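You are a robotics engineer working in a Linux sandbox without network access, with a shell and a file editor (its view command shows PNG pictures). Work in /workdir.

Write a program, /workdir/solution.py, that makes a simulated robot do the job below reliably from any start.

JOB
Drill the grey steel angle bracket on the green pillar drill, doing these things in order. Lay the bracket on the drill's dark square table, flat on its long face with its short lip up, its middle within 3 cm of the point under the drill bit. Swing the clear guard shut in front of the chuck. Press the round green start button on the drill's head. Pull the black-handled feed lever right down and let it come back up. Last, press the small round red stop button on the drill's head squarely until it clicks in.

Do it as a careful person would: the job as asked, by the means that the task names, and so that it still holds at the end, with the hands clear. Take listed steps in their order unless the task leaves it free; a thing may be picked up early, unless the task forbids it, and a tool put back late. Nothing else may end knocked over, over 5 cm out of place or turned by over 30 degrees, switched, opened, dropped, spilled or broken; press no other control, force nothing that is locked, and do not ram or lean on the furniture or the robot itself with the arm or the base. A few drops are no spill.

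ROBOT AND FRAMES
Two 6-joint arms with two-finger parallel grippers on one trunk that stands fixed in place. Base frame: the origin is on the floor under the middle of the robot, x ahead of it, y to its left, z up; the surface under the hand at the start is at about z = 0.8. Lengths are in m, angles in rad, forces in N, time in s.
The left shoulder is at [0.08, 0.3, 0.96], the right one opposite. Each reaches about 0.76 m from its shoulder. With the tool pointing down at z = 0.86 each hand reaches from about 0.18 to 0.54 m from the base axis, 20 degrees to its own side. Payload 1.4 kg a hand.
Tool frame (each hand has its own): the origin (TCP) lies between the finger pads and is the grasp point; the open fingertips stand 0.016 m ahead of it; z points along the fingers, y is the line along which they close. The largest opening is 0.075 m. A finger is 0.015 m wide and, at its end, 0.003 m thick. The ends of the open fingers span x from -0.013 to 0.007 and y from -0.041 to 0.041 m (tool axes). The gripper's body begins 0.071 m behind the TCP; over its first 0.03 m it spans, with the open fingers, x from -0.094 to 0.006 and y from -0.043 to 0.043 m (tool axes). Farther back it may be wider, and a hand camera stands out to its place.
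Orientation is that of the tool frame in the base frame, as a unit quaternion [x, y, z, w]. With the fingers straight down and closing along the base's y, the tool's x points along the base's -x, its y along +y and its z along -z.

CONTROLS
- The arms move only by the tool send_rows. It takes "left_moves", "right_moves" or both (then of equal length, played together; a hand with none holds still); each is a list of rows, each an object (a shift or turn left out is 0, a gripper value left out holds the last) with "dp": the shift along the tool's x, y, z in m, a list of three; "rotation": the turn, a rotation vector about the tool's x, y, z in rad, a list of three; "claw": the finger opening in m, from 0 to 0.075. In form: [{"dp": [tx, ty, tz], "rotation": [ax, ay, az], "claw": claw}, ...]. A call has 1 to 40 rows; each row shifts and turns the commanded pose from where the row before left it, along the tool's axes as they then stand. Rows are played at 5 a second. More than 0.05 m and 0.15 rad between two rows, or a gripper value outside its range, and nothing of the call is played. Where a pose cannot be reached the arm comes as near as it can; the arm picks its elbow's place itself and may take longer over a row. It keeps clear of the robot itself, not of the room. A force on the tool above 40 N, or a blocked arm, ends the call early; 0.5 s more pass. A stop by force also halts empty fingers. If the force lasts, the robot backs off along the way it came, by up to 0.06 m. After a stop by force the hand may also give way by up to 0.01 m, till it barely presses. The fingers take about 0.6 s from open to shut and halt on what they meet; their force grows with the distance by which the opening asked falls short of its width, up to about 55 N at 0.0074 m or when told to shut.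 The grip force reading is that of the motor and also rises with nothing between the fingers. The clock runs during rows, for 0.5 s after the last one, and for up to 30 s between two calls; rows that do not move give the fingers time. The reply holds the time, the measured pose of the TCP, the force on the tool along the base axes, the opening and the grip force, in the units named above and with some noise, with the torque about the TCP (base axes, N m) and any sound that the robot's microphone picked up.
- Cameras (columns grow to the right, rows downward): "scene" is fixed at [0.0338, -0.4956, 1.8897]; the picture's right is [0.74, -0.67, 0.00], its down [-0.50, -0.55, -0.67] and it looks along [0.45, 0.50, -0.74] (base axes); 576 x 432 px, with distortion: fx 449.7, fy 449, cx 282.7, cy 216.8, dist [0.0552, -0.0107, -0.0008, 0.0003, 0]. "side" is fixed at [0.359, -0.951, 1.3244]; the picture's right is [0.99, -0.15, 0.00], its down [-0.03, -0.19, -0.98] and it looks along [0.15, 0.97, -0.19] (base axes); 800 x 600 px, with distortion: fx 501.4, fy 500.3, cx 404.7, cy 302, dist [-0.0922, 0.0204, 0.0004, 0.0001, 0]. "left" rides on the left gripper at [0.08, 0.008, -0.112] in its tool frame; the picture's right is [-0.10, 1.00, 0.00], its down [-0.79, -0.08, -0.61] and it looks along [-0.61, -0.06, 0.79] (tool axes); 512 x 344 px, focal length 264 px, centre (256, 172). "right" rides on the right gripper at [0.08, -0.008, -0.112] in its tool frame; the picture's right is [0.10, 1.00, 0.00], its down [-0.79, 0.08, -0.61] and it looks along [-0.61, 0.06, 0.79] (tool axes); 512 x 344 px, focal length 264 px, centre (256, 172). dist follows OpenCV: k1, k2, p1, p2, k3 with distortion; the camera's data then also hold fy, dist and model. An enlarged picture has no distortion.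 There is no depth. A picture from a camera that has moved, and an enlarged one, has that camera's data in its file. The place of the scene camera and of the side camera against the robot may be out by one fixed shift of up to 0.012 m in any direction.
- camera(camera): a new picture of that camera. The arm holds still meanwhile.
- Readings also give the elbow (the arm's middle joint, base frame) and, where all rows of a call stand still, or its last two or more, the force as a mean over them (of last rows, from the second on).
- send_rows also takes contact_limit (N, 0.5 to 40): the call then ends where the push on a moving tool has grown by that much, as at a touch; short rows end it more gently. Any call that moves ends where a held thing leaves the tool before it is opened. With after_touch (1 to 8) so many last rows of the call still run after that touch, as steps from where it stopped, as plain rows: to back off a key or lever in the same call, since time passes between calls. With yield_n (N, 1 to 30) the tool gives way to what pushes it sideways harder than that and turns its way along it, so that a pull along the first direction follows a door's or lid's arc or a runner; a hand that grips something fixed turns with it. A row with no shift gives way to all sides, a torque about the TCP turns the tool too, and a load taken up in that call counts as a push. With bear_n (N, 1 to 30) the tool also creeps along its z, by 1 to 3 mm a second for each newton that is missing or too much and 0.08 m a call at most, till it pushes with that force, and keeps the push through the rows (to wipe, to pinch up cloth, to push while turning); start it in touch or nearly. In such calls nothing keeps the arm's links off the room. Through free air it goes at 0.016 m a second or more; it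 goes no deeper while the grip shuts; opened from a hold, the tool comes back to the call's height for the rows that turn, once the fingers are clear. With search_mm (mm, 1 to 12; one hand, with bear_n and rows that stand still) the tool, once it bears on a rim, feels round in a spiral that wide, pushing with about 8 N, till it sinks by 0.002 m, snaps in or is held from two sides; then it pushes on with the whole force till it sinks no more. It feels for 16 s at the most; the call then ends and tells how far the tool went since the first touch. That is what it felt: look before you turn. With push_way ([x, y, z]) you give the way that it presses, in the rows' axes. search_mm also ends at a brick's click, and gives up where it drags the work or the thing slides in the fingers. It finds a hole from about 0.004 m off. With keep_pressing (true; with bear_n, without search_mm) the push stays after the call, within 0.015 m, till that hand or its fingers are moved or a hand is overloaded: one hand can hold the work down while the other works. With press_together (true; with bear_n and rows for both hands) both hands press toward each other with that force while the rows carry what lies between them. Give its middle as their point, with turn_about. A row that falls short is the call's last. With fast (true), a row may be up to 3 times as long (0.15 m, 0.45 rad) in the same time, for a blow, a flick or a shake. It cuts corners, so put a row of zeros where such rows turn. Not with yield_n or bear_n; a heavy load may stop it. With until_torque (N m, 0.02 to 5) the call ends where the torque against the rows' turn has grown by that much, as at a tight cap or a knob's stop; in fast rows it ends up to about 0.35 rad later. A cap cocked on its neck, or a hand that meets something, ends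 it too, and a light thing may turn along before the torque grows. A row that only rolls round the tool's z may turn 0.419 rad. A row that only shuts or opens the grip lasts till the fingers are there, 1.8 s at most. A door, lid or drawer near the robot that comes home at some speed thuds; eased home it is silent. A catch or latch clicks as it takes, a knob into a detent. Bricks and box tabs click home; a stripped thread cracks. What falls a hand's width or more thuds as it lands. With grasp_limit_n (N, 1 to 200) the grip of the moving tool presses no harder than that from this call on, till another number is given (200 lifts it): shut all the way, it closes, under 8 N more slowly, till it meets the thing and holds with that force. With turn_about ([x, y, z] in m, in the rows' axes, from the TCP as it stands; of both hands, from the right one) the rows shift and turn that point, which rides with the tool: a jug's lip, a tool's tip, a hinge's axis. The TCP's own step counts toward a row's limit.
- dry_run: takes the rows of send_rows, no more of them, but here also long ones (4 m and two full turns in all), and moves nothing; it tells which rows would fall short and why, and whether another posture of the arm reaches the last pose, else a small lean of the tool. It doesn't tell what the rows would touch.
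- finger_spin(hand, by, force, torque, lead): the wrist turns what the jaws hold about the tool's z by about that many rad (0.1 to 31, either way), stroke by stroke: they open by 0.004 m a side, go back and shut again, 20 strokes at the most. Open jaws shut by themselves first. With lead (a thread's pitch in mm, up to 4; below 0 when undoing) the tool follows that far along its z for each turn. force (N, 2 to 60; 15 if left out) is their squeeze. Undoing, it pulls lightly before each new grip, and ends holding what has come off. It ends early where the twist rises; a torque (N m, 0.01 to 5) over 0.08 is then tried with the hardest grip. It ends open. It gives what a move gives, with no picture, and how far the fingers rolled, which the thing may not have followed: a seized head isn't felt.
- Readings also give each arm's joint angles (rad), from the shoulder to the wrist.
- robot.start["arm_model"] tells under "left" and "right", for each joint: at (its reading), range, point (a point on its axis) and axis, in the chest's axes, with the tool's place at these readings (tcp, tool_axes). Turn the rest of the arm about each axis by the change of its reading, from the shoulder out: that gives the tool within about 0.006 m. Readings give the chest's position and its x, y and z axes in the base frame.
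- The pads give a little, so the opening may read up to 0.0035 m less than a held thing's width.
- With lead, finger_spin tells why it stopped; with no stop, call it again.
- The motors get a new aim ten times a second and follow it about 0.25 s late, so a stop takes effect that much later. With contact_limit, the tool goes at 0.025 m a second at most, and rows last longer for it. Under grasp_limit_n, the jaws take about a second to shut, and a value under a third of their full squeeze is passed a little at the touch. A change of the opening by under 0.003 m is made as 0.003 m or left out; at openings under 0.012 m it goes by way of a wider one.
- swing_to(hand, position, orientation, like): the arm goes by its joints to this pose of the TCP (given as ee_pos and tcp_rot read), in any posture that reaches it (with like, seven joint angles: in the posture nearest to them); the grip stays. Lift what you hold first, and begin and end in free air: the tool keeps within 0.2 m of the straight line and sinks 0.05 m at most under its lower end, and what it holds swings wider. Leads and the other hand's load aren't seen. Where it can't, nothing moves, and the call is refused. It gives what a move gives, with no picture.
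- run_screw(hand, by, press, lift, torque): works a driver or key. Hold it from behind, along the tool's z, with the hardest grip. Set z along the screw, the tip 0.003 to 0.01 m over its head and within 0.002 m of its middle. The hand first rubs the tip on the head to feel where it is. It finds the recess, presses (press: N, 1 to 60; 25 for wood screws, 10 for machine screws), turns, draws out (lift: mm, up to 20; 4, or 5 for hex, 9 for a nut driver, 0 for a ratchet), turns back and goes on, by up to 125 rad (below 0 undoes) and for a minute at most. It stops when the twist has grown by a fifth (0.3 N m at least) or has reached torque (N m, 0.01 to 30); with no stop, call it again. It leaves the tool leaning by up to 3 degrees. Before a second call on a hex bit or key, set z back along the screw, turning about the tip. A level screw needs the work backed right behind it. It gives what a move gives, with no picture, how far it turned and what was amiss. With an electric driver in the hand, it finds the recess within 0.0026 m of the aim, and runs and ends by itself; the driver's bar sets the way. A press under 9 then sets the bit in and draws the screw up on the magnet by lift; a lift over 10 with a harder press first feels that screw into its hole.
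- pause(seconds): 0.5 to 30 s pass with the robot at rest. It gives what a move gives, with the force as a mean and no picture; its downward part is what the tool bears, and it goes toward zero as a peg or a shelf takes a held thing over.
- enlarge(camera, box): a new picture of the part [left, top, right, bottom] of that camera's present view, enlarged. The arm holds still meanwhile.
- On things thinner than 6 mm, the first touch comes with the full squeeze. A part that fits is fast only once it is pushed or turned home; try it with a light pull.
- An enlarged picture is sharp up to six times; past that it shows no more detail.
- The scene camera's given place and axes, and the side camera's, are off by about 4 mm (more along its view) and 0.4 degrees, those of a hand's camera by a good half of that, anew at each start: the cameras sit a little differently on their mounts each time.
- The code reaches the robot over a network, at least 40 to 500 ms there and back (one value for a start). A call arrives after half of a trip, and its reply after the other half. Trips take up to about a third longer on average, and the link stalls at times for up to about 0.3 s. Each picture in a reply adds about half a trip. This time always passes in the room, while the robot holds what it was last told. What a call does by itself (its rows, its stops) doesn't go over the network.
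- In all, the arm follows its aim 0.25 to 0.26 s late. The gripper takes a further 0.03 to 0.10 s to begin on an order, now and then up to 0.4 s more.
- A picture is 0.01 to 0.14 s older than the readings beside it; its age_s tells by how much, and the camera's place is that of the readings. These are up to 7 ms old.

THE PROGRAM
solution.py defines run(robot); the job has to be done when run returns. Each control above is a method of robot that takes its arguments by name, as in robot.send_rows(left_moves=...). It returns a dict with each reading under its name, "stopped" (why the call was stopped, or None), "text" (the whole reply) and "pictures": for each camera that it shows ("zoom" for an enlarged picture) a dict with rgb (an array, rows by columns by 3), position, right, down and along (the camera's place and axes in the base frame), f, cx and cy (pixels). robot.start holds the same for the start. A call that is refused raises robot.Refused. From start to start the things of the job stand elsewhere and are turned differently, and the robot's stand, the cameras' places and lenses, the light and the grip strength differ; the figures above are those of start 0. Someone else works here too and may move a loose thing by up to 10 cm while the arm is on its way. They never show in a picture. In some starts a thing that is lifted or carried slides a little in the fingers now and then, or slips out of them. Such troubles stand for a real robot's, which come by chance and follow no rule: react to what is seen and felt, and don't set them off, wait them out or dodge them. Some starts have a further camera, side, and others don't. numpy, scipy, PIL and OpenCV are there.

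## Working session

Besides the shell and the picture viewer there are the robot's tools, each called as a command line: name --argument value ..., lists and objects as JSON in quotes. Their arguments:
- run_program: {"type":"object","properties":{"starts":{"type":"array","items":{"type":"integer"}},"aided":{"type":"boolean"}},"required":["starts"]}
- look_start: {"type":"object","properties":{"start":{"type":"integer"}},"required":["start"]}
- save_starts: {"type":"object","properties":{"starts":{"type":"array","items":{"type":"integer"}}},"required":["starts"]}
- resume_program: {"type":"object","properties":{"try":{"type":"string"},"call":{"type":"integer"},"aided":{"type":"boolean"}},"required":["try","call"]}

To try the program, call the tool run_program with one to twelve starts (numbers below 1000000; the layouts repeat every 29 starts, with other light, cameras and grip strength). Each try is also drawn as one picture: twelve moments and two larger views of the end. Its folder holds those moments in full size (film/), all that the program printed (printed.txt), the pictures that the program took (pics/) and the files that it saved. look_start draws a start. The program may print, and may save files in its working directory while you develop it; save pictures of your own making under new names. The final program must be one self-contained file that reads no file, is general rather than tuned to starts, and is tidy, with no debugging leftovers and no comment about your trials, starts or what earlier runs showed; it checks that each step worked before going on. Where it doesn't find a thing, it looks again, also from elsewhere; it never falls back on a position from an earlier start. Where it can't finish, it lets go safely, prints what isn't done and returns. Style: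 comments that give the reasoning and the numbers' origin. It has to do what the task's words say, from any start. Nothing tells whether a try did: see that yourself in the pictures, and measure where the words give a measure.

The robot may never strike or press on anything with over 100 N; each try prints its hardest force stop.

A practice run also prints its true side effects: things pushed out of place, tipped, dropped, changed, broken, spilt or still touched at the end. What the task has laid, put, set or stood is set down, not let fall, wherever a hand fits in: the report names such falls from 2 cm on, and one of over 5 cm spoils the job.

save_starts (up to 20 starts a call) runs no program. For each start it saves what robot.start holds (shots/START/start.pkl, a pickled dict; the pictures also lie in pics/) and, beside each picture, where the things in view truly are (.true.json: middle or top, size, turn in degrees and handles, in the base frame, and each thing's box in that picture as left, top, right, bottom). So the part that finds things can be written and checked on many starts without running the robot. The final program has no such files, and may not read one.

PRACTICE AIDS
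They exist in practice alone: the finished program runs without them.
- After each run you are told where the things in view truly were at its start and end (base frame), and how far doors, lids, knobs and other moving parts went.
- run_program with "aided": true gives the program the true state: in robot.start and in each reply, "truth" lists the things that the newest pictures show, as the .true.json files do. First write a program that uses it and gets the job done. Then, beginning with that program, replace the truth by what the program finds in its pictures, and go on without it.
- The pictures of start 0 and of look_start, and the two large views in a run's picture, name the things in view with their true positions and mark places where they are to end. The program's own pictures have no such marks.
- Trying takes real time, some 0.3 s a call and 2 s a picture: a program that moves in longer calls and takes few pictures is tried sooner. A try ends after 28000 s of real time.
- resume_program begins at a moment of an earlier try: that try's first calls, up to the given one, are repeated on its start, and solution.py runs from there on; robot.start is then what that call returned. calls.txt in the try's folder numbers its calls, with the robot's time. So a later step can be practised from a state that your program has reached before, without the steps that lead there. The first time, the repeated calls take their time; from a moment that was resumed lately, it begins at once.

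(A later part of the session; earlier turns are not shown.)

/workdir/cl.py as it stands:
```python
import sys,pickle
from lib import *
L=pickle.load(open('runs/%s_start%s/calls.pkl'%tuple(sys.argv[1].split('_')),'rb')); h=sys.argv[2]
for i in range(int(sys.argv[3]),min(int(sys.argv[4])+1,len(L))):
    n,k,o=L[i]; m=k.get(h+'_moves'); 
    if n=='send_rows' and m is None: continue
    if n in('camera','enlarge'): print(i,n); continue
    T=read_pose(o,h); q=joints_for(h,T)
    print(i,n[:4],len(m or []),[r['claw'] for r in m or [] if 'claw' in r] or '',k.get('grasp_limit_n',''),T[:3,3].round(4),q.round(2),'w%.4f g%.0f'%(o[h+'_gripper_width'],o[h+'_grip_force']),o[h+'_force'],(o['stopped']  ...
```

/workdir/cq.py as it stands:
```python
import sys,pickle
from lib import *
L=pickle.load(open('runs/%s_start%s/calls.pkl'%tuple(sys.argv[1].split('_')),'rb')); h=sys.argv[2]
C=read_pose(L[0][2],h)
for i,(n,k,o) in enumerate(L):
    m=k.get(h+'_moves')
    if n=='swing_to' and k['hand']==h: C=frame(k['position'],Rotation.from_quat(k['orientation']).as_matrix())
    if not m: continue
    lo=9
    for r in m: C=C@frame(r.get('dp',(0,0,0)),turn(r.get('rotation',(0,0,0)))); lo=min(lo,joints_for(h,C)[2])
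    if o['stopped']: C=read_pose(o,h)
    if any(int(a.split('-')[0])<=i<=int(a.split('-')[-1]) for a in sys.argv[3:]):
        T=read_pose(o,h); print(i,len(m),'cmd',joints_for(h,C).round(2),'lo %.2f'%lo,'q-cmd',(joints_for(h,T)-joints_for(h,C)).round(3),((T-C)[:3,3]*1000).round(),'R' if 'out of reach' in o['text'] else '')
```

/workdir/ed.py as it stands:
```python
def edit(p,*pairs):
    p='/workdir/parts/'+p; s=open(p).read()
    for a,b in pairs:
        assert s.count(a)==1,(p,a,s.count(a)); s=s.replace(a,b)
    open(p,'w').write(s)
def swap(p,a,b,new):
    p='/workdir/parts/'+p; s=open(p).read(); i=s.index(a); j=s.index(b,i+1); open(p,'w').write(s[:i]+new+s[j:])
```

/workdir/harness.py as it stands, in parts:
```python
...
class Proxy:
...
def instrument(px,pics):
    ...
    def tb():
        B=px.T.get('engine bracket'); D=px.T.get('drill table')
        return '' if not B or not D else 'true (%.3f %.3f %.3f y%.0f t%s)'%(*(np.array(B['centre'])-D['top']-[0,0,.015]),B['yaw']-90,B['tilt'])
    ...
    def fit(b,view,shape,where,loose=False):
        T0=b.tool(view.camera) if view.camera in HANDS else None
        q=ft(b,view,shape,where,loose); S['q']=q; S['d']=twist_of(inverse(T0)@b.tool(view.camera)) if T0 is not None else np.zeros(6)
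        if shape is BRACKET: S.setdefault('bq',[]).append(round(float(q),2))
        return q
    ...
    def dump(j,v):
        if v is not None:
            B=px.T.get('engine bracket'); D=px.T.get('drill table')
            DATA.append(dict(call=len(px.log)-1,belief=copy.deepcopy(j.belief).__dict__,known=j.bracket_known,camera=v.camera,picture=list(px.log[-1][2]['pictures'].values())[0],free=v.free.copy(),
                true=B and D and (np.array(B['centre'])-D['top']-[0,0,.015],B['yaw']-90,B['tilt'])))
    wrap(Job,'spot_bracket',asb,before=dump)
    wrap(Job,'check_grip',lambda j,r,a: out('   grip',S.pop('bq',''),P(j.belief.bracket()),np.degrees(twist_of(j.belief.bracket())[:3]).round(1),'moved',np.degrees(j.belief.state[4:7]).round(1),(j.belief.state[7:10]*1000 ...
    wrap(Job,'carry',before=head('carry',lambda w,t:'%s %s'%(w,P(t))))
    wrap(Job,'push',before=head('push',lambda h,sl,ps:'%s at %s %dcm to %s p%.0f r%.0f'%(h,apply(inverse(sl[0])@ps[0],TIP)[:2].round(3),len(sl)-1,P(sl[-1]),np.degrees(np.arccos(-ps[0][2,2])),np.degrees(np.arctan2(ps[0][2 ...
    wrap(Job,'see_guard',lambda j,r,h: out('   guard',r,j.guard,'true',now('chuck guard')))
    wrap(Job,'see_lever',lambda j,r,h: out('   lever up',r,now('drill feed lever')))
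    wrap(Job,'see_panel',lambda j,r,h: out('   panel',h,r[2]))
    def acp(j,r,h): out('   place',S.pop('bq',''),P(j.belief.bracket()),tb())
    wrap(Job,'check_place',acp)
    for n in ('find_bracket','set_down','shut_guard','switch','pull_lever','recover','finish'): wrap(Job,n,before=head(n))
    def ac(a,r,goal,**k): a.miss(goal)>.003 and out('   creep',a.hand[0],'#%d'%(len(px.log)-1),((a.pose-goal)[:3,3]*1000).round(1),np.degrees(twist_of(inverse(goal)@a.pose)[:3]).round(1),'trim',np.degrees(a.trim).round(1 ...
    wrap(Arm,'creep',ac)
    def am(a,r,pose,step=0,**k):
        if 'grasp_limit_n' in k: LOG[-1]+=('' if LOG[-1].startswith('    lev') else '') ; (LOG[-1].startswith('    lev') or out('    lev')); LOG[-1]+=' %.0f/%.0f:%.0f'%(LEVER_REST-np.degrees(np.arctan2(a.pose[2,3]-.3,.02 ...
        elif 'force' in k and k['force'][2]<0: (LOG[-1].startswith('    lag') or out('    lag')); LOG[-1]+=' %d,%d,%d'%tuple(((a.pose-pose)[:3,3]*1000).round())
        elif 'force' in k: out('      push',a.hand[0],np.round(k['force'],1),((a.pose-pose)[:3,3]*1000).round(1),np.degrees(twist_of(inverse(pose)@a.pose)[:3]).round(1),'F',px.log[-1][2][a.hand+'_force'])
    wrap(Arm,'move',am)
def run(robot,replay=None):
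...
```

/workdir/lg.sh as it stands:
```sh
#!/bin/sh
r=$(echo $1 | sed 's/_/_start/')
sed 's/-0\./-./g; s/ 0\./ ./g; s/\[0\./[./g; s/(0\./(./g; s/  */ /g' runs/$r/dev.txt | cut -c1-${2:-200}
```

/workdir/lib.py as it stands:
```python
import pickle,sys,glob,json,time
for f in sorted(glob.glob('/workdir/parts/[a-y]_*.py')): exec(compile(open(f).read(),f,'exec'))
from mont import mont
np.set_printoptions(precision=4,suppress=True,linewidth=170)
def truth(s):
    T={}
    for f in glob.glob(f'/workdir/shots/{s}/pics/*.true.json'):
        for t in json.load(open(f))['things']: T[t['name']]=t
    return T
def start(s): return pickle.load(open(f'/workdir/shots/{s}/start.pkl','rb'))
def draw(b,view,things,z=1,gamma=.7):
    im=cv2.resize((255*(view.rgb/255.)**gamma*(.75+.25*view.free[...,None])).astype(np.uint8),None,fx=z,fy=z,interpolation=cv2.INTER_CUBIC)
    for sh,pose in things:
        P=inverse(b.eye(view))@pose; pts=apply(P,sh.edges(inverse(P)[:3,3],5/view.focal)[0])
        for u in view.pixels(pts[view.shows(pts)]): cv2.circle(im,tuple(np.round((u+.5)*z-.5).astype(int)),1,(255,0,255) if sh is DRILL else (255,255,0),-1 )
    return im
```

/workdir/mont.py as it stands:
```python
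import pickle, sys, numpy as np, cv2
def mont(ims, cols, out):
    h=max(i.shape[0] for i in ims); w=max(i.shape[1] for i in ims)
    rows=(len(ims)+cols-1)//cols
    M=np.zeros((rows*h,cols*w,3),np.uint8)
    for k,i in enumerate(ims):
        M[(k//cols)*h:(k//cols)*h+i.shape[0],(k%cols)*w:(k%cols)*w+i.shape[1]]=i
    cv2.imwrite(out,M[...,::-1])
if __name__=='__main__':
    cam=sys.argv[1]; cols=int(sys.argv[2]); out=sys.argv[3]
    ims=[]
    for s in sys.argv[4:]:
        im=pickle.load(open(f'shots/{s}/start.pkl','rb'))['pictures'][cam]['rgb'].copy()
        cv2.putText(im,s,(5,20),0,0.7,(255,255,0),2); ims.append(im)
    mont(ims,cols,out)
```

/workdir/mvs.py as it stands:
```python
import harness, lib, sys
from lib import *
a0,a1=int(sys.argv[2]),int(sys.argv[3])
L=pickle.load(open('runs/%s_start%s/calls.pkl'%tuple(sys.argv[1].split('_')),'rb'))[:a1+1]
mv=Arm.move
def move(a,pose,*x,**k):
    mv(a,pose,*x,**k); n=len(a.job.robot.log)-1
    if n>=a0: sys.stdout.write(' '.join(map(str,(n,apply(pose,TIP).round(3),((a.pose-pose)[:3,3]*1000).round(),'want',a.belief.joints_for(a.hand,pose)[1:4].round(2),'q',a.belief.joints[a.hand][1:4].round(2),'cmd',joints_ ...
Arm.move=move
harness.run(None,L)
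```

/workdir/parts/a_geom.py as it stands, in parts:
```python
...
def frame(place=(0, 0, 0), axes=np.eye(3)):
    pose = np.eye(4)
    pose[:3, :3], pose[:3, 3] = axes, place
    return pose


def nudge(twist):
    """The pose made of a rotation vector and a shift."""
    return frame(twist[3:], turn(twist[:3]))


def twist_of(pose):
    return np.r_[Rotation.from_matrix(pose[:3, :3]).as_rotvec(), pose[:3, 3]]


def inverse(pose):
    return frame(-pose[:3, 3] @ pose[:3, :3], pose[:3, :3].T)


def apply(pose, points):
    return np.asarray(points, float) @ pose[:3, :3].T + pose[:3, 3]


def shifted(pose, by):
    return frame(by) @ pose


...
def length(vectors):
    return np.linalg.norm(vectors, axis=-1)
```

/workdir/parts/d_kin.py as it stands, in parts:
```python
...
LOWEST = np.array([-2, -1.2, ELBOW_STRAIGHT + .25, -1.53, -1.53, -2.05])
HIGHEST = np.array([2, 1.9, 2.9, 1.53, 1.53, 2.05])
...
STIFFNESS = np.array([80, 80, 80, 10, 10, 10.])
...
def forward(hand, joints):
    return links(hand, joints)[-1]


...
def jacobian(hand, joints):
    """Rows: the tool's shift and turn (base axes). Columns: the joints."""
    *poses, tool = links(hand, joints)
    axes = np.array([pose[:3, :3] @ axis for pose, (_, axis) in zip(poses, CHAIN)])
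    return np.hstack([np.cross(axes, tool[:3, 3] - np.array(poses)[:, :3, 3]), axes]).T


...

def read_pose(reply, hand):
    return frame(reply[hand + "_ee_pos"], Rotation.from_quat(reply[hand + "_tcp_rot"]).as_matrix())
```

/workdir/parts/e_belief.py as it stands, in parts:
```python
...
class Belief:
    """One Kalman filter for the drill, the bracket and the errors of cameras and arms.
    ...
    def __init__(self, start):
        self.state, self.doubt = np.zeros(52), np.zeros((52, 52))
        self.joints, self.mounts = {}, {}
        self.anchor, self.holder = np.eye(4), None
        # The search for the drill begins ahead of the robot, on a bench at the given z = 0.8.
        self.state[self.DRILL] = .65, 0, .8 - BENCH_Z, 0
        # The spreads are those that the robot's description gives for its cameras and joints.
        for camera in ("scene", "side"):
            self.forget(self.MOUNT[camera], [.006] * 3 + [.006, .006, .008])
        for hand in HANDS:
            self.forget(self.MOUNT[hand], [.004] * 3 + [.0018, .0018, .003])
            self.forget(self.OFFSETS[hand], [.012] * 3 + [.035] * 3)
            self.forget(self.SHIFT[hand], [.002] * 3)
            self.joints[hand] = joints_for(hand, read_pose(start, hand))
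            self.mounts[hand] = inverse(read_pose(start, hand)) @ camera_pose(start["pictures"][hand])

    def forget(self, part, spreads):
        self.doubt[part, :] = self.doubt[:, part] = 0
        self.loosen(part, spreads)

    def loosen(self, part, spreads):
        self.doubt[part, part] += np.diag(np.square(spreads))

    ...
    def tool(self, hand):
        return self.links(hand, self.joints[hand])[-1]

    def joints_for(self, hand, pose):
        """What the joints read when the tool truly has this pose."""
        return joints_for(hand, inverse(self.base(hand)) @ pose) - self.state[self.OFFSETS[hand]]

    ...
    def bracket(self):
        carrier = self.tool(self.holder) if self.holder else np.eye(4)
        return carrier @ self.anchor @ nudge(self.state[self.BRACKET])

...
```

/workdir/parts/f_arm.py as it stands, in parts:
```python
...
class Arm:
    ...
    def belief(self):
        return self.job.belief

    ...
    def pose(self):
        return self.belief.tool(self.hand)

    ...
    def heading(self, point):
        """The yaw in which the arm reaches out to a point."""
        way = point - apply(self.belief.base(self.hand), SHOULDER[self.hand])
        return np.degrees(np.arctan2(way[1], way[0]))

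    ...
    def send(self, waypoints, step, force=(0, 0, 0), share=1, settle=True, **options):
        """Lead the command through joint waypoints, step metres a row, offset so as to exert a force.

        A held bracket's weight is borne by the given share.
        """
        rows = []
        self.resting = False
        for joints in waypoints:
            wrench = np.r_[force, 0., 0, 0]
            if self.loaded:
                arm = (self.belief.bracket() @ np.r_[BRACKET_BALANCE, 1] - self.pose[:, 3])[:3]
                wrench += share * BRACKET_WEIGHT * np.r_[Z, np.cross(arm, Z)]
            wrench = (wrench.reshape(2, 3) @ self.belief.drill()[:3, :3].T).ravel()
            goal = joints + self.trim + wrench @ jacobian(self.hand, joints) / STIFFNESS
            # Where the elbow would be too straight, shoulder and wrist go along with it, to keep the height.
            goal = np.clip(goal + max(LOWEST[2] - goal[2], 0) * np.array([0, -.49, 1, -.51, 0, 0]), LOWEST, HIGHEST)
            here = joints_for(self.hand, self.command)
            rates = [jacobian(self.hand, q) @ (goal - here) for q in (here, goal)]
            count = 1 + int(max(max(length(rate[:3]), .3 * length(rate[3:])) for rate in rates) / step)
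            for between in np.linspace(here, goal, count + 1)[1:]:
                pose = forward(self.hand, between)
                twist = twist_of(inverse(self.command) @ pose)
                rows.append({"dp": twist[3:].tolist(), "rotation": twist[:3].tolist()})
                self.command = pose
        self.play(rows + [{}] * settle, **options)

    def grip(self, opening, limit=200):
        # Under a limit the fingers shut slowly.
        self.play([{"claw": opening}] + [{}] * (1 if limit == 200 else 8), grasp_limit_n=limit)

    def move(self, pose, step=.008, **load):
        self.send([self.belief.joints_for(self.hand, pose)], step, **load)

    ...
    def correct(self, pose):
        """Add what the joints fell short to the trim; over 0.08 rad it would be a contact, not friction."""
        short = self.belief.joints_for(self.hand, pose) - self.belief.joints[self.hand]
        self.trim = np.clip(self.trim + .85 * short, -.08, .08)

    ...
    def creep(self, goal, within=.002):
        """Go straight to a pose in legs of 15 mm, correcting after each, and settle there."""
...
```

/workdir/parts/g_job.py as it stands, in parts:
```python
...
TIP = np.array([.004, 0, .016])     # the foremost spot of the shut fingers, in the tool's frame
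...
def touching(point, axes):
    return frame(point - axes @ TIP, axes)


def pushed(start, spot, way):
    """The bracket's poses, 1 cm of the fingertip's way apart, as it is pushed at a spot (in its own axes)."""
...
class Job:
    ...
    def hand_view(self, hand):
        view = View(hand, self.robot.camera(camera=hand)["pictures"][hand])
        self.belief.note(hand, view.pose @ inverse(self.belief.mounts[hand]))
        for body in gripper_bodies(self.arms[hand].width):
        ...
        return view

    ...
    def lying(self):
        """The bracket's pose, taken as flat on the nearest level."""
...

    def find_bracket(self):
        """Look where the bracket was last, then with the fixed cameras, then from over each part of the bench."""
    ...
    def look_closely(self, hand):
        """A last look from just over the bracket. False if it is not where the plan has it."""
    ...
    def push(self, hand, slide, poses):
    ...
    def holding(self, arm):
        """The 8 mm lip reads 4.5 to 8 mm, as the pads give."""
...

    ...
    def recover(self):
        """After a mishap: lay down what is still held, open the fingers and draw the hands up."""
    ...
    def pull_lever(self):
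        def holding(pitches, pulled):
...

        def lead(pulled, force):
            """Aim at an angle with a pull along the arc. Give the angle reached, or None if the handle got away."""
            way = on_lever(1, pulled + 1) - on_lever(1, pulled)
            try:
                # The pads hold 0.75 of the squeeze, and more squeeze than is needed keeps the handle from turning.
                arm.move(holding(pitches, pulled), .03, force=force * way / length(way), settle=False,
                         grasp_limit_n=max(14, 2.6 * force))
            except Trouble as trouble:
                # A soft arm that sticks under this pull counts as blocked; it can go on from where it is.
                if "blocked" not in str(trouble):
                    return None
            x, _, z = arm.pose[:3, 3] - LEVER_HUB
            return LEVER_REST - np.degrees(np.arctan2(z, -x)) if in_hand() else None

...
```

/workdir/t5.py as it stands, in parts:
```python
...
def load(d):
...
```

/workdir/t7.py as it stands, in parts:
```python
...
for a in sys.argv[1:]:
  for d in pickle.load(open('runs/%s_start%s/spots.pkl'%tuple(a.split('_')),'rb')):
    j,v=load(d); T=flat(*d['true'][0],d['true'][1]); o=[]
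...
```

```bash
cd /workdir && sed -i "s/    wrap(Job,'check_place',acp)/    wrap(Job,'check_place',acp); wrap(Job,'find_drill')/" harness.py && OMP_NUM_THREADS=1 python3 mvs.py 022_28 12 40 2>&1 | cut -c1-170 | head -30
```

```text
15 [ 0.112 -0.219 -0.055] [-1. -1.  7.] want [ 1.15  1.   -0.01] q [ 1.13  1.01 -0.01] cmd [ 1.15  1.   -0.01] [-14.0, -4.6, 2.1]
16 [ 0.121 -0.215 -0.062] [1. 1. 3.] want [1.22 0.88 0.04] q [1.22 0.87 0.04] cmd [1.23 0.87 0.04] [-4.2, -1.1, -0.1]
17 [ 0.131 -0.211 -0.069] [0. 0. 2.] want [1.3  0.74 0.1 ] q [1.3  0.74 0.1 ] cmd [1.32 0.73 0.11] [-2.2, -1.1, 1.6]
18 [ 0.14  -0.207 -0.076] [ -3.  -2. -17.] want [1.42 0.52 0.2 ] q [1.45 0.51 0.22] cmd [1.44 0.52 0.21] [11.9, 3.5, -2.4]
19 [ 0.15  -0.203 -0.083] [-8. -4. -1.] want [1.57 0.25 0.33] q [1.46 0.48 0.21] cmd [1.45 0.49 0.19] [8.7, 3.0, -2.2]
20 [ 0.15  -0.203 -0.083] [-18.  -6. -32.] want [1.57 0.25 0.33] q [1.47 0.52 0.22] cmd [1.49 0.49 0.25] [-12.5, -4.2, 1.7]
21 [ 0.15  -0.203 -0.083] [-16.  -6. -30.] want [1.57 0.25 0.33] q [1.49 0.47 0.25] cmd [1.49 0.49 0.25] [0.8, -0.3, 0.0]
22 [ 0.15  -0.203 -0.083] [-16.  -5. -30.] want [1.57 0.25 0.33] q [1.49 0.47 0.25] cmd [1.49 0.49 0.25] [2.3, 0.0, 0.3]
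Trying again: something is in the way of the right hand
24 [ 0.095 -0.225 -0.06 ] [2. 1. 7.] want [ 1.08  1.14 -0.05] q [ 1.07  1.15 -0.09] cmd [ 1.08  1.14 -0.05] [-9.6, -1.1, 0.8]
32 [ 0.05  -0.218 -0.063] [0. 0. 5.] want [0.97 1.19 0.19] q [0.96 1.2  0.18] cmd [0.97 1.19 0.19] [-6.6, -1.4, 0.5]
33 [ 0.06  -0.213 -0.07 ] [-0.  0.  1.] want [1.03 1.11 0.21] q [1.03 1.11 0.2 ] cmd [1.04 1.1  0.21] [-6.9, -3.5, 0.6]
34 [ 0.07  -0.209 -0.076] [-0. -0.  1.] want [1.1  1.01 0.24] q [1.09 1.02 0.23] cmd [1.11 1.   0.25] [-7.7, -1.7, 0.6]
35 [ 0.081 -0.205 -0.083] [-0. -0. -1.] want [1.17 0.9  0.27] q [1.17 0.9  0.28] cmd [1.18 0.89 0.29] [-6.6, -1.9, 0.7]
36 [ 0.081 -0.205 -0.094] [-0. -0.  2.] want [1.18 0.91 0.25] q [1.18 0.91 0.26] cmd [1.2  0.9  0.26] [-3.1, -0.1, 2.1]
37 [ 0.081 -0.205 -0.104] [0. 0. 1.] want [1.2  0.92 0.22] q [1.2  0.9  0.24] cmd [1.22 0.91 0.23] [-2.2, -1.4, 0.9]
38 [ 0.081 -0.205 -0.118] [-4. -3. -2.] want [1.23 0.92 0.19] q [1.22 0.94 0.21] cmd [1.25 0.94 0.25] [-1.7, 0.6, 5.7]
39 [ 0.096 -0.208 -0.118] [-8. -1. -1.] want [1.31 0.75 0.28] q [1.3  0.75 0.34] cmd [1.34 0.77 0.33] [-4.1, -1.7, 5.1]
Trying again: the right hand was stopped: stopped in row 3 (right hand): the force on the tool passed its limit at 40 N (the readings are from after the stop); the comman
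['f_arm.py", line 176, in grip', 'f_arm.py", line 146, in play', "AttributeError: 'NoneType' object has no attribute 'send_rows'"]
calls 41 t 92.8 cpu 19
```

```bash
cd /workdir && cat > t8.py <<'E'
import harness, lib, sys
from lib import *
L=pickle.load(open('runs/022_start28/calls.pkl','rb'))[:20]
cp=Job.check_place
def show(j,t):
    b=j.belief; P=touching(np.array([.150,-.203,-.118]),aim(j.arms['right'].heading(np.array([.15,-.203,-.118])),61,90))
    sys.stdout.write('%s %s %s %s br %s q %s\n'%(t,b.state[:4],b.state[34:40],b.state[46:49],b.bracket()[:3,3],b.joints_for('right',P)))
def f(j,h): show(j,'before'); cp(j,h); show(j,'after')
Job.check_place=f
harness.run(None,L)
T=read_pose(L[19][2],'right'); print(apply(T,TIP),joints_for('right',T))
E
OMP_NUM_THREADS=1 python3 t8.py | cut -c1-220; python3 cl.py 022_28 right 38 41
```

```text
before [0.6105 0.2014 0.9203 0.0033] [ 0.0066 -0.0029 -0.0076 -0.0573  0.0105 -0.0471] [-0.0019  0.0007 -0.0007] br [ 0.1162 -0.1666 -0.1192] q [0.3153 1.6361 0.2478 0.2621 0.0588 1.5794]
after [0.6104 0.2014 0.9204 0.0032] [ 0.0076 -0.003  -0.0083 -0.0573  0.011  -0.0461] [-0.0018  0.0009 -0.0008] br [ 0.1159 -0.1667 -0.1191] q [0.3141 1.6359 0.2485 0.2625 0.0583 1.5784]
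['f_arm.py", line 172, in send', 'f_arm.py", line 146, in play', "AttributeError: 'NoneType' object has no attribute 'send_rows'"]
calls 20 t 49.3 cpu 12
[ 0.7506 -0.015   0.8205] [0.3099 1.4602 0.4757 0.2098 0.0712 1.5713]
38 send 5   [ 0.6744 -0.0246  0.7978] [0.34 1.22 0.94 0.21 0.06 1.56] w0.0000 g45 [-1.7, 0.6, 5.7] 
39 send 3   [ 0.6855 -0.0254  0.7987] [0.33 1.3  0.75 0.34 0.08 1.54] w0.0000 g45 [-4.1, -1.7, 5.1] 
40 send 3   [ 0.6962 -0.0273  0.7998] [0.32 1.36 0.62 0.39 0.09 1.54] w0.0000 g0 [6.7, 1.5, 1.5] stopped in row 3 (right hand): the force on the tool passed 
41 send 2 [np.float64(0.036)] 200 [ 0.7059 -0.0233  0.8128] [0.32 1.36 0.61 0.34 0.09 1.55] w0.0359 g0 [7.8, 3.0, 0.1] 
```

```bash
cd /workdir && cat > t8.py <<'E'
from lib import *
for d in sorted(glob.glob('runs/0[12]*_start*')):
    try: S=pickle.load(open(d+'/spots.pkl','rb'))
    except: continue
    if not S or d[5:8] in ('016','017','018','019'): continue
    s=int(d.split('start')[1]); D=np.array(truth(s)['drill table']['top'])
    print(d[5:],*['%d:%s'%(x['call'],str(((x['belief']['state'][:3]-D)*1000).round().astype(int)).replace('  ',' ')) for x in (S[0],S[1],S[min(2,len(S)-1)],S[-1])],np.degrees(S[-1]['belief']['state'][34:40]).round(1),(S[-1]['belief']['state'][22:28]*1000).round())
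E
python3 t8.py
```

```text
014_start1 10:[-8 -3 1] 12:[-9 -3 0] 12:[-9 -3 0] 12:[-9 -3 0] [-0.4  0.   0.1  2.7 -0.6  2.9] [ 1. -1. -0.  0. -1.  3.]
014_start10 10:[-2 -5 1] 12:[-2 -5 0] 16:[-2 -4 0] 65:[-3 -4 -1] [ 0.4  0.4 -0.4  1.5 -1.  -0.4] [ 0. -0. -1.  1.  2.  1.]
014_start17 10:[-7 -2 -1] 12:[-7 -2 0] 14:[-7 -2 0] 81:[-8 0 -1] [ 0.1  0.1  0.3  1.8 -0.1 -1.4] [ 0.  1. -1.  1. -2. -1.]
015_start1 7:[ 1 -3 1] 11:[-8 -5 1] 13:[-8 -5 1] 137:[-7 -2 -2] [-0.   0.4  0.2  2.5 -0.7  3. ] [ 2. -1. -0.  0. -1.  3.]
015_start24 7:[-1 4 2] 11:[-1 0 -1] 13:[-2 0 -1] 63:[ 0 1 -2] [-0.1  0.5  0.3  1.  -0.9  1.5] [-0. -1. -2.  1.  1. -1.]
015_start28 7:[2 5 4] 14:[ 6 0 -1] 15:[ 6 0 -1] 24:[ 6 0 -1] [ 1.1 -0.4 -0.4 -2.4  0.2 -1.7] [ 0. -1. -2. -1. -1. -3.]
015_start3 7:[-1 5 2] 11:[-2 -2 -1] 13:[-2 -2 -1] 13:[-2 -2 -1] [ 0.2  0.2 -0.   0.7 -1.7 -1.2] [ 0. -0. -0. -0. -0.  5.]
021_start1 7:[ 1 -3 1] 11:[-8 -5 0] 13:[-8 -5 0] 130:[-7 -2 -3] [ 0.1  0.4  0.6  2.1 -0.9  3.1] [ 2. -1. -0.  0. -1.  3.]
021_start12 7:[1 4 4] 11:[-8 -2 2] 13:[-8 -2 3] 121:[-5 -1 0] [ 0.6  0.4  0.   2.6 -2.2  0.3] [ 2. -2. -2. -0. -1.  1.]
021_start28 7:[2 5 4] 11:[11 1 0] 13:[11 1 0] 69:[11 1 0] [ 0.3 -0.3 -0.4 -3.4  0.4 -2.8] [ 0. -1. -2. -1. -1. -3.]
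021_start3 7:[-1 5 2] 11:[-3 -2 -1] 13:[-3 -1 -1] 95:[-3 -1 -2] [ 0.4  0.5 -0.2  1.  -1.9 -1.2] [-0. -1. -0. -0. -0.  5.]
022_start12 7:[1 4 4] 11:[-8 -2 2] 29:[-8 -2 2] 109:[-8 0 1] [ 0.8  0.3  0.3  2.3 -2.3  0.5] [ 1. -2. -2. -0. -1.  1.]
022_start22 7:[ 0 -6 2] 11:[-8 -1 2] 13:[-8 0 1] 88:[-8 1 1] [-0.9  0.4  0.2  3.   2.3  2. ] [0. 1. 0. 1. 0. 0.]
022_start24 7:[-1 4 2] 11:[-1 1 -1] 31:[-2 1 -1] 61:[-3 2 -1] [ 0.4  0.3  0.6  1.2 -1.3  1.9] [-2. -1. -2.  1.  1. -2.]
022_start28 7:[2 5 4] 11:[11 1 0] 26:[10 1 0] 81:[10 2 0] [ 0.5 -0.4 -0.5 -3.3  0.2 -2.6] [ 1. -2. -2. -1. -1. -3.]
```

```bash
cd /workdir && cat > t8.py <<'E'
from lib import *
for d in ['022_start28','022_start22','022_start12','022_start24','021_start1']:
    S=pickle.load(open('runs/'+d+'/spots.pkl','rb')); s=int(d.split('start')[1]); D=frame(truth(s)['drill table']['top']); print(d)
    for x in [x for x in S if x['camera'] in HANDS][:6:1][:4]:
        b=Belief.__new__(Belief); b.__dict__=x['belief']; h=x['camera']; R=forward(h,b.joints[h]); T=D@b.tool(h)
        e=twist_of(inverse(R)@T); print('  ',h[0],b.joints[h].round(1),'tool axes: deg',np.degrees(e[:3]).round(1),'mm',(e[3:]*1000).round(),' base mm',((T-R)[:3,3]*1000).round())
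E
python3 t8.py
```

```text
022_start28
   r [ 0.5  1.1  0.7  0.4 -0.   0. ] tool axes: deg [-0.8 -3.9 -2.8] mm [-11.   9. -10.]  base mm [-4.  8. 14.]
   r [ 0.6  0.8  1.1  0.7 -0.2  0.3] tool axes: deg [-1.6 -3.5 -2. ] mm [ -4.   9. -10.]  base mm [-4.  8. 10.]
   r [ 0.6  1.1  1.   0.1 -0.3  0.2] tool axes: deg [-1.4 -3.8 -1.6] mm [-10.   9. -13.]  base mm [-7.  8. 16.]
   r [ 0.6  0.8  1.1  0.7 -0.2  0.3] tool axes: deg [-1.6 -3.6 -1.9] mm [ -4.   9. -10.]  base mm [-5.  8. 10.]
022_start22
   r [ 0.2  1.   0.9  0.5 -0.1  0.1] tool axes: deg [-1.1  3.3  2.4] mm [ 9. -6.  8.]  base mm [  0.  -7. -11.]
   r [ 0.2  1.   0.9  0.5 -0.1  0.1] tool axes: deg [-1.3  3.3  2.5] mm [ 9. -6.  8.]  base mm [  1.  -7. -12.]
   r [ 0.3  0.5  1.3  0.8 -0.1  0.1] tool axes: deg [-1.2  3.4  2.7] mm [ 4. -5.  8.]  base mm [ 1. -5. -9.]
   r [ 0.3  0.7  1.4  0.2 -0.1  0.1] tool axes: deg [-1.3  3.5  2.4] mm [ 8. -5.  8.]  base mm [  2.  -6. -11.]
022_start12
   r [ 0.3  0.6  1.6  0.1 -0.1  0.1] tool axes: deg [ 1.9  2.6 -0.7] mm [5. 0. 6.]  base mm [ 1.  1. -8.]
   r [ 0.3  0.4  1.4  0.8 -0.   0.1] tool axes: deg [ 2.2  2.5 -0.5] mm [ 3. -3.  6.]  base mm [ 1. -3. -6.]
   r [ 0.3  0.6  1.6  0.2 -0.1  0.1] tool axes: deg [ 1.9  2.6 -0.5] mm [4. 0. 8.]  base mm [ 3.  1. -8.]
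   r [ 0.3  0.2  1.6  0.7 -0.   0.1] tool axes: deg [ 2.2  2.6 -0.4] mm [ 2. -4.  5.]  base mm [ 2. -3. -5.]
022_start24
   r [ 0.4  0.2  2.2 -0.  -0.1  0.1] tool axes: deg [1.3 1.4 1.7] mm [ 6. -3. -1.]  base mm [-4. -3. -3.]
   r [ 0.5 -0.2  2.1  0.8 -0.1  0.2] tool axes: deg [1.6 1.1 2. ] mm [ 3. -4.  2.]  base mm [-1. -4. -3.]
   r [ 0.4  0.   2.3 -0.  -0.2  0.2] tool axes: deg [1.5 1.1 1.6] mm [ 6. -3.  2.]  base mm [-2. -3. -5.]
   r [ 0.6  0.4  1.2  0.9 -0.3  0.3] tool axes: deg [1.7 1.5 1.2] mm [ 4. -1.  4.]  base mm [ 0. -1. -5.]
021_start1
   r [ 0.3  0.7  1.4  0.2 -0.1  0.1] tool axes: deg [1.1 2.9 2.7] mm [ 5. -0.  5.]  base mm [ 1. -0. -7.]
   r [ 0.2  0.8  1.1  0.4  0.  -0. ] tool axes: deg [0.7 3.  3.1] mm [ 6. -0.  7.]  base mm [ 1. -0. -9.]
   r [ 0.2  0.2  1.6  0.7 -0.1  0.1] tool axes: deg [1.2 2.8 3. ] mm [ 3. -2.  5.]  base mm [ 1. -2. -5.]
   r [ 0.3  0.4  1.8  0.1 -0.1  0.1] tool axes: deg [1.1 2.8 3. ] mm [ 5. -3.  4.]  base mm [ 0. -3. -7.]
```

```bash
cd /workdir && cat > cal1.py <<'E'
import harness, lib, sys
from lib import *
r='runs/%s_start%s'%tuple(sys.argv[1].split('_')); L=pickle.load(open(r+'/calls.pkl','rb')); M=[]
g=Job.gauge; fit=Belief.fit
def gauge(j,v):
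    ok=g(j,v)
    if ok and v.camera in HANDS:
        b=copy.deepcopy(j.belief); b.doubt=b.doubt*1e-4; b.loosen(b.MOUNT[v.camera],[.012]*3+[.008]*3); q=fit(b,v,DRILL,lambda b:np.eye(4))
        m=b.MOUNT[v.camera]
        M.append(dict(hand=v.camera,q=q,joints=b.joints[v.camera],mount=b.mounts[v.camera],eye=b.eye(v),cov=b.doubt[m,m],call=len(j.robot.log)-1,loaded=b.holder))
    return ok
Job.gauge=gauge
harness.run(None,L); pickle.dump(M,open(r+'/eyes.pkl','wb'))
E
for p in "022_28 022_22" "022_12 022_24"; do (for a in $p; do OMP_NUM_THREADS=1 python3 cal1.py $a | tail -1; done) & done; wait
cat > cal2.py <<'E'
from lib import *
from scipy.optimize import least_squares
for r in sys.argv[1:]:
  s=int(r.split('_')[1]); D=frame(truth(s)['drill table']['top'])
  for h in HANDS:
    M=[m for m in pickle.load(open('runs/%s_start%s/eyes.pkl'%tuple(r.split('_')),'rb')) if m['hand']==h and m['q']>.75 and not m['loaded']]
    if len(M)<5: continue
    print(r,h,len(M))
    for name,sq,sb,st in (('joints',.06,1e-5,1e-5),('wrist+base',.012,.02,1e-5),('j+base',.06,.02,1e-5),('j+tool',.06,1e-5,.02)):
        sig=np.r_[[sq]*3,[.06]*3,[sb]*3,[st]*3,[.004]*3,.0018,.0018,.003]
        def res(x):
            p=x*sig; o=[]
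            for m in M:
                E=inverse(D)@frame(p[6:9])@forward(h,m['joints']+p[:6])@frame(p[9:12])@m['mount']@nudge(p[12:])
                o.append(np.linalg.solve(np.linalg.cholesky(m['cov']+np.diag([.002**2]*3+[.001**2]*3)),twist_of(inverse(E)@m['eye'])))
            return np.r_[np.concatenate(o),x]
        f=least_squares(res,np.zeros(18),loss='soft_l1',f_scale=2); p=f.x*sig
        print('   %-11s cost %5.0f'%(name,2*f.cost),np.degrees(p[:6]).round(1),(p[6:9]*1000).round() if sb>1e-4 else '',(p[9:12]*1000).round() if st>1e-4 else '')
E
OMP_NUM_THREADS=1 python3 cal2.py 022_28 022_22 022_12 022_24
```

```text
calls 256 t 427.1 cpu 23
calls 87 t 188.8 cpu 44
calls 170 t 301.8 cpu 19
calls 196 t 293.9 cpu 20
022_28 right 14
   joints      cost    68 [ 0.6 -1.9  3.6 -5.7  0.1 -2.5]  
   wrist+base  cost    34 [-0.2  0.  -0.  -4.1  0.7 -3.1] [-20.   2.   1.] 
   j+base      cost    34 [-0.3 -0.  -0.1 -4.   0.7 -3.2] [-21.   3.   1.] 
   j+tool      cost    46 [-0.2 -2.4  5.4 -7.1  0.6 -3.2]  [  5.  10. -15.]
022_22 right 8
   joints      cost    57 [-1.2  0.3  0.7  2.4  2.3  1.8]  
   wrist+base  cost    22 [-0.7  0.6 -0.1  3.   2.2  2.2] [ 9. -4. -1.] 
   j+base      cost    20 [-0.8  0.7 -0.5  3.2  2.3  2.1] [ 9. -3. -2.] 
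   j+tool      cost    47 [-1.   0.1  1.3  2.1  2.2  2. ]  [-9. -2.  3.]
022_22 left 9
   joints      cost    43 [ 0.6 -0.1  1.1  0.2 -1.6  0.1]  
   wrist+base  cost    44 [ 0.5 -0.1  0.1  1.2 -1.6  0.1] [ 1. -1. -4.] 
   j+base      cost    43 [ 0.6 -0.2  0.5  0.9 -1.6  0.1] [ 1. -1. -3.] 
   j+tool      cost    41 [ 0.8 -0.1  1.5 -0.2 -1.8  0.2]  [-2. -2. -3.]
022_12 right 18
   joints      cost   148 [ 0.1  2.1 -1.7  2.1 -1.8 -0.3]  
   wrist+base  cost    84 [ 0.4  0.2 -0.2  2.6 -1.9 -0.1] [ 9.  3. -2.] 
   j+base      cost    83 [ 0.4  0.3 -0.3  2.7 -2.  -0.1] [ 9.  3. -2.] 
   j+tool      cost   148 [ 0.1  2.1 -1.7  2.1 -1.7 -0.3]  [ 0.  1. -2.]
022_24 right 14
   joints      cost    79 [ 0.1  1.1 -0.2  1.9 -1.   2.2]  
   wrist+base  cost    80 [ 0.1  0.9  0.1  1.8 -1.   2.1] [0. 2. 0.] 
   j+base      cost    79 [ 0.1  1.  -0.1  1.8 -1.   2.1] [-0.  1.  1.] 
   j+tool      cost    73 [-0.   1.   0.1  1.6 -0.9  2.1]  [-4.  2. -3.]
```

```bash
cd /workdir && python3 - <<'E'
from ed import *
edit('d_kin.py',('''def read_pose(''','''def within_reach(joints):
    """Where the elbow would be too straight, shoulder and wrist go along with it, which keeps the height."""
    return np.clip(joints + max(LOWEST[2] - joints[2], 0) * np.array([0, -.49, 1, -.51, 0, 0]), LOWEST, HIGHEST)


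def read_pose('''))
edit('f_arm.py',
('''            goal = joints + self.trim + wrench @ jacobian(self.hand, joints) / STIFFNESS
            # Where the elbow would be too straight, shoulder and wrist go along with it, to keep the height.
            goal = np.clip(goal + max(LOWEST[2] - goal[2], 0) * np.array([0, -.49, 1, -.51, 0, 0]), LOWEST, HIGHEST)
''','''            goal = within_reach(joints + self.trim + wrench @ jacobian(self.hand, joints) / STIFFNESS)
'''),
('short = self.belief.joints_for(self.hand, pose) - self','short = within_reach(self.belief.joints_for(self.hand, pose)) - self'))
edit('e_belief.py',
('''        # The spreads are those that the robot's description gives for its cameras and joints.
''','''        # The spreads are those that the robot's description gives for its cameras and joints. As the fingertips
        # are off by degrees but only by millimetres, a shift of the arm has to make up for its wrist's error.
'''),
('[.012] * 3 + [.035] * 3)','[.009] * 3 + [.04] * 3)'),
('self.forget(self.SHIFT[hand], [.002] * 3)','self.forget(self.SHIFT[hand], [.011, .005, .003])'))
edit('g_job.py',
('''                # The pads hold 0.75 of the squeeze, and more squeeze than is needed keeps the handle from turning.
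                arm.move(holding(pitches, pulled), .03, force=force * way / length(way), settle=False,
                         grasp_limit_n=max(14, 2.6 * force))
''','''                # The pads hold 0.75 of the squeeze. More squeeze than is needed keeps the handle from turning
                # in them, which stops mattering at the bottom.
                arm.move(holding(pitches, pulled), .03, force=force * way / length(way), settle=False,
                         grasp_limit_n=45 if pulled > LEVER_ON_WORK else max(14, 3 * force))
'''))
E
cat > solution.py <<'E'
import sys; sys.path.insert(0,'/workdir')
import harness, lib
from lib import *
def lay(self):
    px=self.robot; self.find_bracket(); self.look_closely('right'); arm=self.arms['right']
    def true(): return np.r_[np.array(px.T['engine bracket']['centre'])[:2]*1000,px.T['engine bracket']['yaw']]
    for pitch,roll in ((61,90),(66,90),(71,90),(76,90),(66,75),(66,-90)):
        p=np.array([.08,-.25,BENCH_Z+.002]); pose=touching(p,aim(arm.heading(p),pitch,roll))
        arm.move(shifted(pose,.06*Z),step=.025); arm.grip(0); arm.creep(shifted(pose,.03*Z),within=.004); arm.trim=np.zeros(6)
        arm.move(pose,force=-3.5*Z); a=apply(arm.pose,TIP)[2]-BENCH_Z
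        print(pitch,roll,'tip %.1f pitch %.1f'%(a*1000,np.degrees(np.arccos(-arm.pose[2,2]))))
        arm.move(shifted(pose,.06*Z),step=.025)
    arm.grip(.075)
    for pitch,roll,y in ((66,90,-.036),(70,90,-.036),(70,90,-.02),(66,90,-.005)):
        self.look_closely('right'); t0=true(); spot=np.array([.025,y,0]); normal=-X
        slide=pushed(self.lying(),spot,normal)[:3]
        path = [apply(slide[0], spot - .009 * normal)] + [apply(pose, spot - .004 * normal) for pose in slide[1:]]
        poses=[touching(q+.002*Z,aim(arm.heading(path[0]),pitch,roll)) for q in path]
        try: self.push('right',slide,poses)
        except Trouble as t: print(str(t)[:80]); self.recover()
        self.hand_view('right'); print(pitch,y,self.belief.joints_for('right',poses[0])[2].round(2),(true()-t0).round())
    raise KeyError
lib.Job.lay_bracket=lay
run=harness.run
E
```

```text
(no output)
```

run_program --starts '[28]' --aided true

```text
start 28: the program ran to its end; ended at 259 s after 129 calls; force stops 1, the hardest at 40 N; side effects: none; picture: runs/023_start28/film.png
truly, at the start (base frame, m): engine bracket middle [0.712, 0.03, 0.815], turned 90.0 degrees; drill table top [0.6, 0.2, 0.92], turned -90.0 degrees; chuck guard middle [0.583, 0.317, 1.076], turned to 90.0 degrees (shut 0.0, open 100.0); pillar drill start button middle [0.526, 0.228, 1.25], slid to -0.0 (shut 0.0, open 0.004); drill feed lever middle [0.541, 0.111, 1.305], turned to -0.0 degrees (shut 0.0, open 100.0); pillar drill stop button middle [0.526, 0.172, 1.25], slid to -0.0 (shut 0.0, open 0.004); wire wheel start button middle [0.531, -0.41, 0.86], slid to -0.0 (shut 0.0, open 0.004); wire wheel stop button middle [0.531, -0.465, 0.86], slid to -0.0 (shut 0.0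, open 0.004); drill chuck middle [0.6, 0.2, 1.069], turned to 0.0 degrees (shut 0.0, open 360.0); wire brush wheel middle [0.62, -0.58, 0.96], turned to 0.0 degrees (shut 0.0, open 360.0); drill quill middle [0.6, 0.2, 1.143], slid to -0.0 (shut 0.0, open 0.08); hand tools drawer middle [0.553, 0.0, 0.659], slid to 0.0 (shut 0.0, open 0.359)
truly, at the end (base frame, m): engine bracket middle [0.709, 0.028, 0.815], turned 86.0 degrees; drill table top [0.6, 0.2, 0.92], turned -90.0 degrees; chuck guard middle [0.583, 0.317, 1.076], turned to 90.0 degrees (shut 0.0, open 100.0); pillar drill start button middle [0.526, 0.228, 1.25], slid to -0.0 (shut 0.0, open 0.004); drill feed lever middle [0.541, 0.111, 1.305], turned to -0.0 degrees (shut 0.0, open 100.0); pillar drill stop button middle [0.526, 0.172, 1.25], slid to -0.0 (shut 0.0, open 0.004); hand tools drawer middle [0.553, 0.0, 0.659], slid to 0.0 (shut 0.0, open 0.359); shop rag middle [0.843, -0.135, 0.805], its own corners [[0.899, -0.192, 0.801], [0.901, -0.185, 0.802], [0.897, -0.183, 0.804], [0.883, -0.189, 0.806]], 33% lying open; drill chuck middle [0.6, 0.2, 1.069], turned to 0.0 degrees (shut 0.0, open 360.0); drill quill middle [0.6, 0.2, 1.143], slid to -0.0 (shut 0.0, open 0.08); wire wheel start button middle [0.531, -0.41, 0.86], slid to -0.0 (shut 0.0, open 0.004)
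truly, parts that move: chuck guard turns from 0 (shut) to 100 (open) degrees: 90 at the start, 90 to 90 on the way, 90 at the end; pillar drill start button slides from 0 (shut) to 4 (open) mm: -0 at the start, -0 to -0 on the way, -0 at the end; drill feed lever turns from 0 (shut) to 100 (open) degrees: -0 at the start, -0 to -0 on the way, -0 at the end; pillar drill stop button slides from 0 (shut) to 4 (open) mm: -0 at the start, -0 to -0 on the way, -0 at the end; wire wheel start button slides from 0 (shut) to 4 (open) mm: -0 at the start, -0 to -0 on the way, -0 at the end; wire wheel stop button slides from 0 (shut) to 4 (open) mm: -0 at the start, -0 to -0 on the way, -0 at the end; drill chuck turns from 0 (shut) to 360 (open) degrees: 0 at the start, 0 to 0 on the way, 0 at the end; wire brush wheel turns from 0 (shut) to 360 (open) degrees: 0 at the start, 0 to 0 on the way, 0 at the end
61 90 tip -0.5 pitch 59.5
66 90 tip -0.6 pitch 64.5
71 90 tip 9.6 pitch 70.7
76 90 tip 20.2 pitch 77.3
66 75 tip -0.0 pitch 64.3
66 -90 tip -0.1 pitch 64.6
the right hand was stopped: stopped in row 3 (right hand): the force on the tool
66 -0.036 0.44 [-2. -1. -3.]
70 -0.036 0.66 [1. 0. 0.]
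70 -0.02 0.5 [0. 1. 1.]
something is in the way of the right hand
66 -0.005 0.24 [-2. -2. -2.]
['g_job.py", line 735, in run', '  File "solution.py", line 22, in lay', 'KeyError']
calls 130 t 258.4 cpu 15
```

```bash
cd /workdir && ./lg.sh 023_28 120 | grep -E 'push r.*at|lag|!|place' | head; n=$(grep -m1 'force on the tool passed' runs/023_start28/dev.txt | awk '{print $2}'); python3 cq.py 023_28 right $((n-5))-$((n-1)); python3 cl.py 023_28 right $((n-5)) $n;  python3 cl.py 023_28 right 121 127
```

```text
 lag -5,-1,-2 -4,-2,-2 1,0,8 2,1,18 -4,-3,-2 -3,-3,-2
#55 t123 push right at [ .034 -.036] 2cm to (.102 -.171 -.120 y-14) p66 r90
 place [1.0] (.111 -.171 -.119 y-0) true (.112 -.170 -.120 y0 t0)
 lag -5,-1,-24 9,-1,32 19,3,84
 ! 71 ['stopped in row 3 (right hand): the force on the tool passed its limit at 40 N (the readings are from after the']
#77 t162 push right at [ .034 -.036] 2cm to (.100 -.171 -.120 y-17) p70 r90
 place [1.0] (.109 -.171 -.119 y-3) true (.110 -.171 -.120 y-3 t0)
 lag -2,1,5 4,-2,9 5,-1,8 5,-1,8
#96 t197 push right at [ .034 -.02 ] 2cm to (.096 -.171 -.120 y-17) p70 r90
 place [.99] (.109 -.171 -.119 y-3) true (.111 -.171 -.120 y-3 t0)
66 4 cmd [0.32 1.52 0.52 0.03 0.05 1.58] lo 0.52 q-cmd [ 0.001 -0.    -0.027  0.021  0.002  0.006] [2. 1. 9.] 
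67 2 cmd [0.32 1.51 0.54 0.02 0.05 1.58] lo 0.54 q-cmd [ 0.001  0.002 -0.027  0.018 -0.     0.006] [2. 1. 8.] 
68 6 cmd [0.32 1.59 0.5  0.1  0.05 1.57] lo 0.50 q-cmd [ 0.     0.041 -0.122  0.016  0.008  0.013] [12.  5. 23.] 
69 3 cmd [ 0.32  1.44  0.8  -0.06  0.04  1.58] lo 0.65 q-cmd [-0.003 -0.061 -0.013 -0.121  0.005  0.024] [27.  7. 74.] 
70 3 cmd [ 0.32  1.38  0.94 -0.12  0.05  1.58] lo 0.87 q-cmd [-0.01  -0.102 -0.034 -0.193  0.01   0.047] [ 43.   8. 129.] 
66 send 4   [ 0.7477 -0.0187  0.8139] [0.32 1.52 0.49 0.05 0.06 1.59] w0.0000 g41 [0.3, -0.3, 1.4] 
67 send 2   [ 0.7464 -0.0196  0.8082] [0.32 1.52 0.51 0.04 0.05 1.59] w0.0000 g42 [-0.1, 0.9, 0.3] 
68 send 6   [ 0.7404 -0.0214  0.7707] [0.32 1.63 0.38 0.12 0.06 1.59] w0.0000 g41 [7.3, 2.4, -2.1] 
69 send 3   [ 0.742  -0.0232  0.8266] [ 0.32  1.38  0.78 -0.18  0.05  1.6 ] w0.0000 g41 [-4.8, -2.1, 6.6] 
70 send 3   [ 0.743  -0.0215  0.8777] [ 0.31  1.28  0.9  -0.31  0.06  1.62] w0.0000 g41 [-6.5, -4.1, 13.0] 
71 send 3   [ 0.7215 -0.0277  0.8155] [ 0.31  1.3   0.96 -0.24  0.09  1.61] w0.0000 g0 [-10.3, -3.4, 1.2] stopped in row 3 (right hand): the force on the tool passed 
121 send 4   [ 0.7232 -0.0001  0.8487] [ 0.35  1.3   0.8  -0.04  0.06  1.58] w0.0000 g44 [-4.9, -2.4, 1.4] 
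122 send 4   [0.7359 0.0049 0.844 ] [0.35 1.42 0.58 0.06 0.06 1.58] w0.0000 g45 [6.1, 1.8, 1.0] 
123 send 3   [0.7312 0.0029 0.8001] [0.35 1.54 0.44 0.15 0.06 1.59] w0.0000 g44 [10.4, 4.2, -3.9] 
124 send 5   [0.7387 0.0065 0.8307] [0.35 1.5  0.45 0.11 0.06 1.59] w0.0000 g45 [-6.9, -1.7, -0.2] 
125 send 2   [0.7381 0.0056 0.8335] [0.35 1.47 0.51 0.07 0.06 1.59] w0.0000 g45 [-10.7, -3.9, 1.8] 
126 send 2   [0.7392 0.0068 0.839 ] [0.35 1.47 0.5  0.08 0.06 1.59] w0.0000 g45 [-8.0, -3.2, 1.1] 
127 send 2 [np.float64(0.036)] 200 [0.7398 0.0072 0.8411] [0.35 1.48 0.47 0.1  0.06 1.59] w0.0361 g0 [-2.5, -0.6, 0.6] 
```

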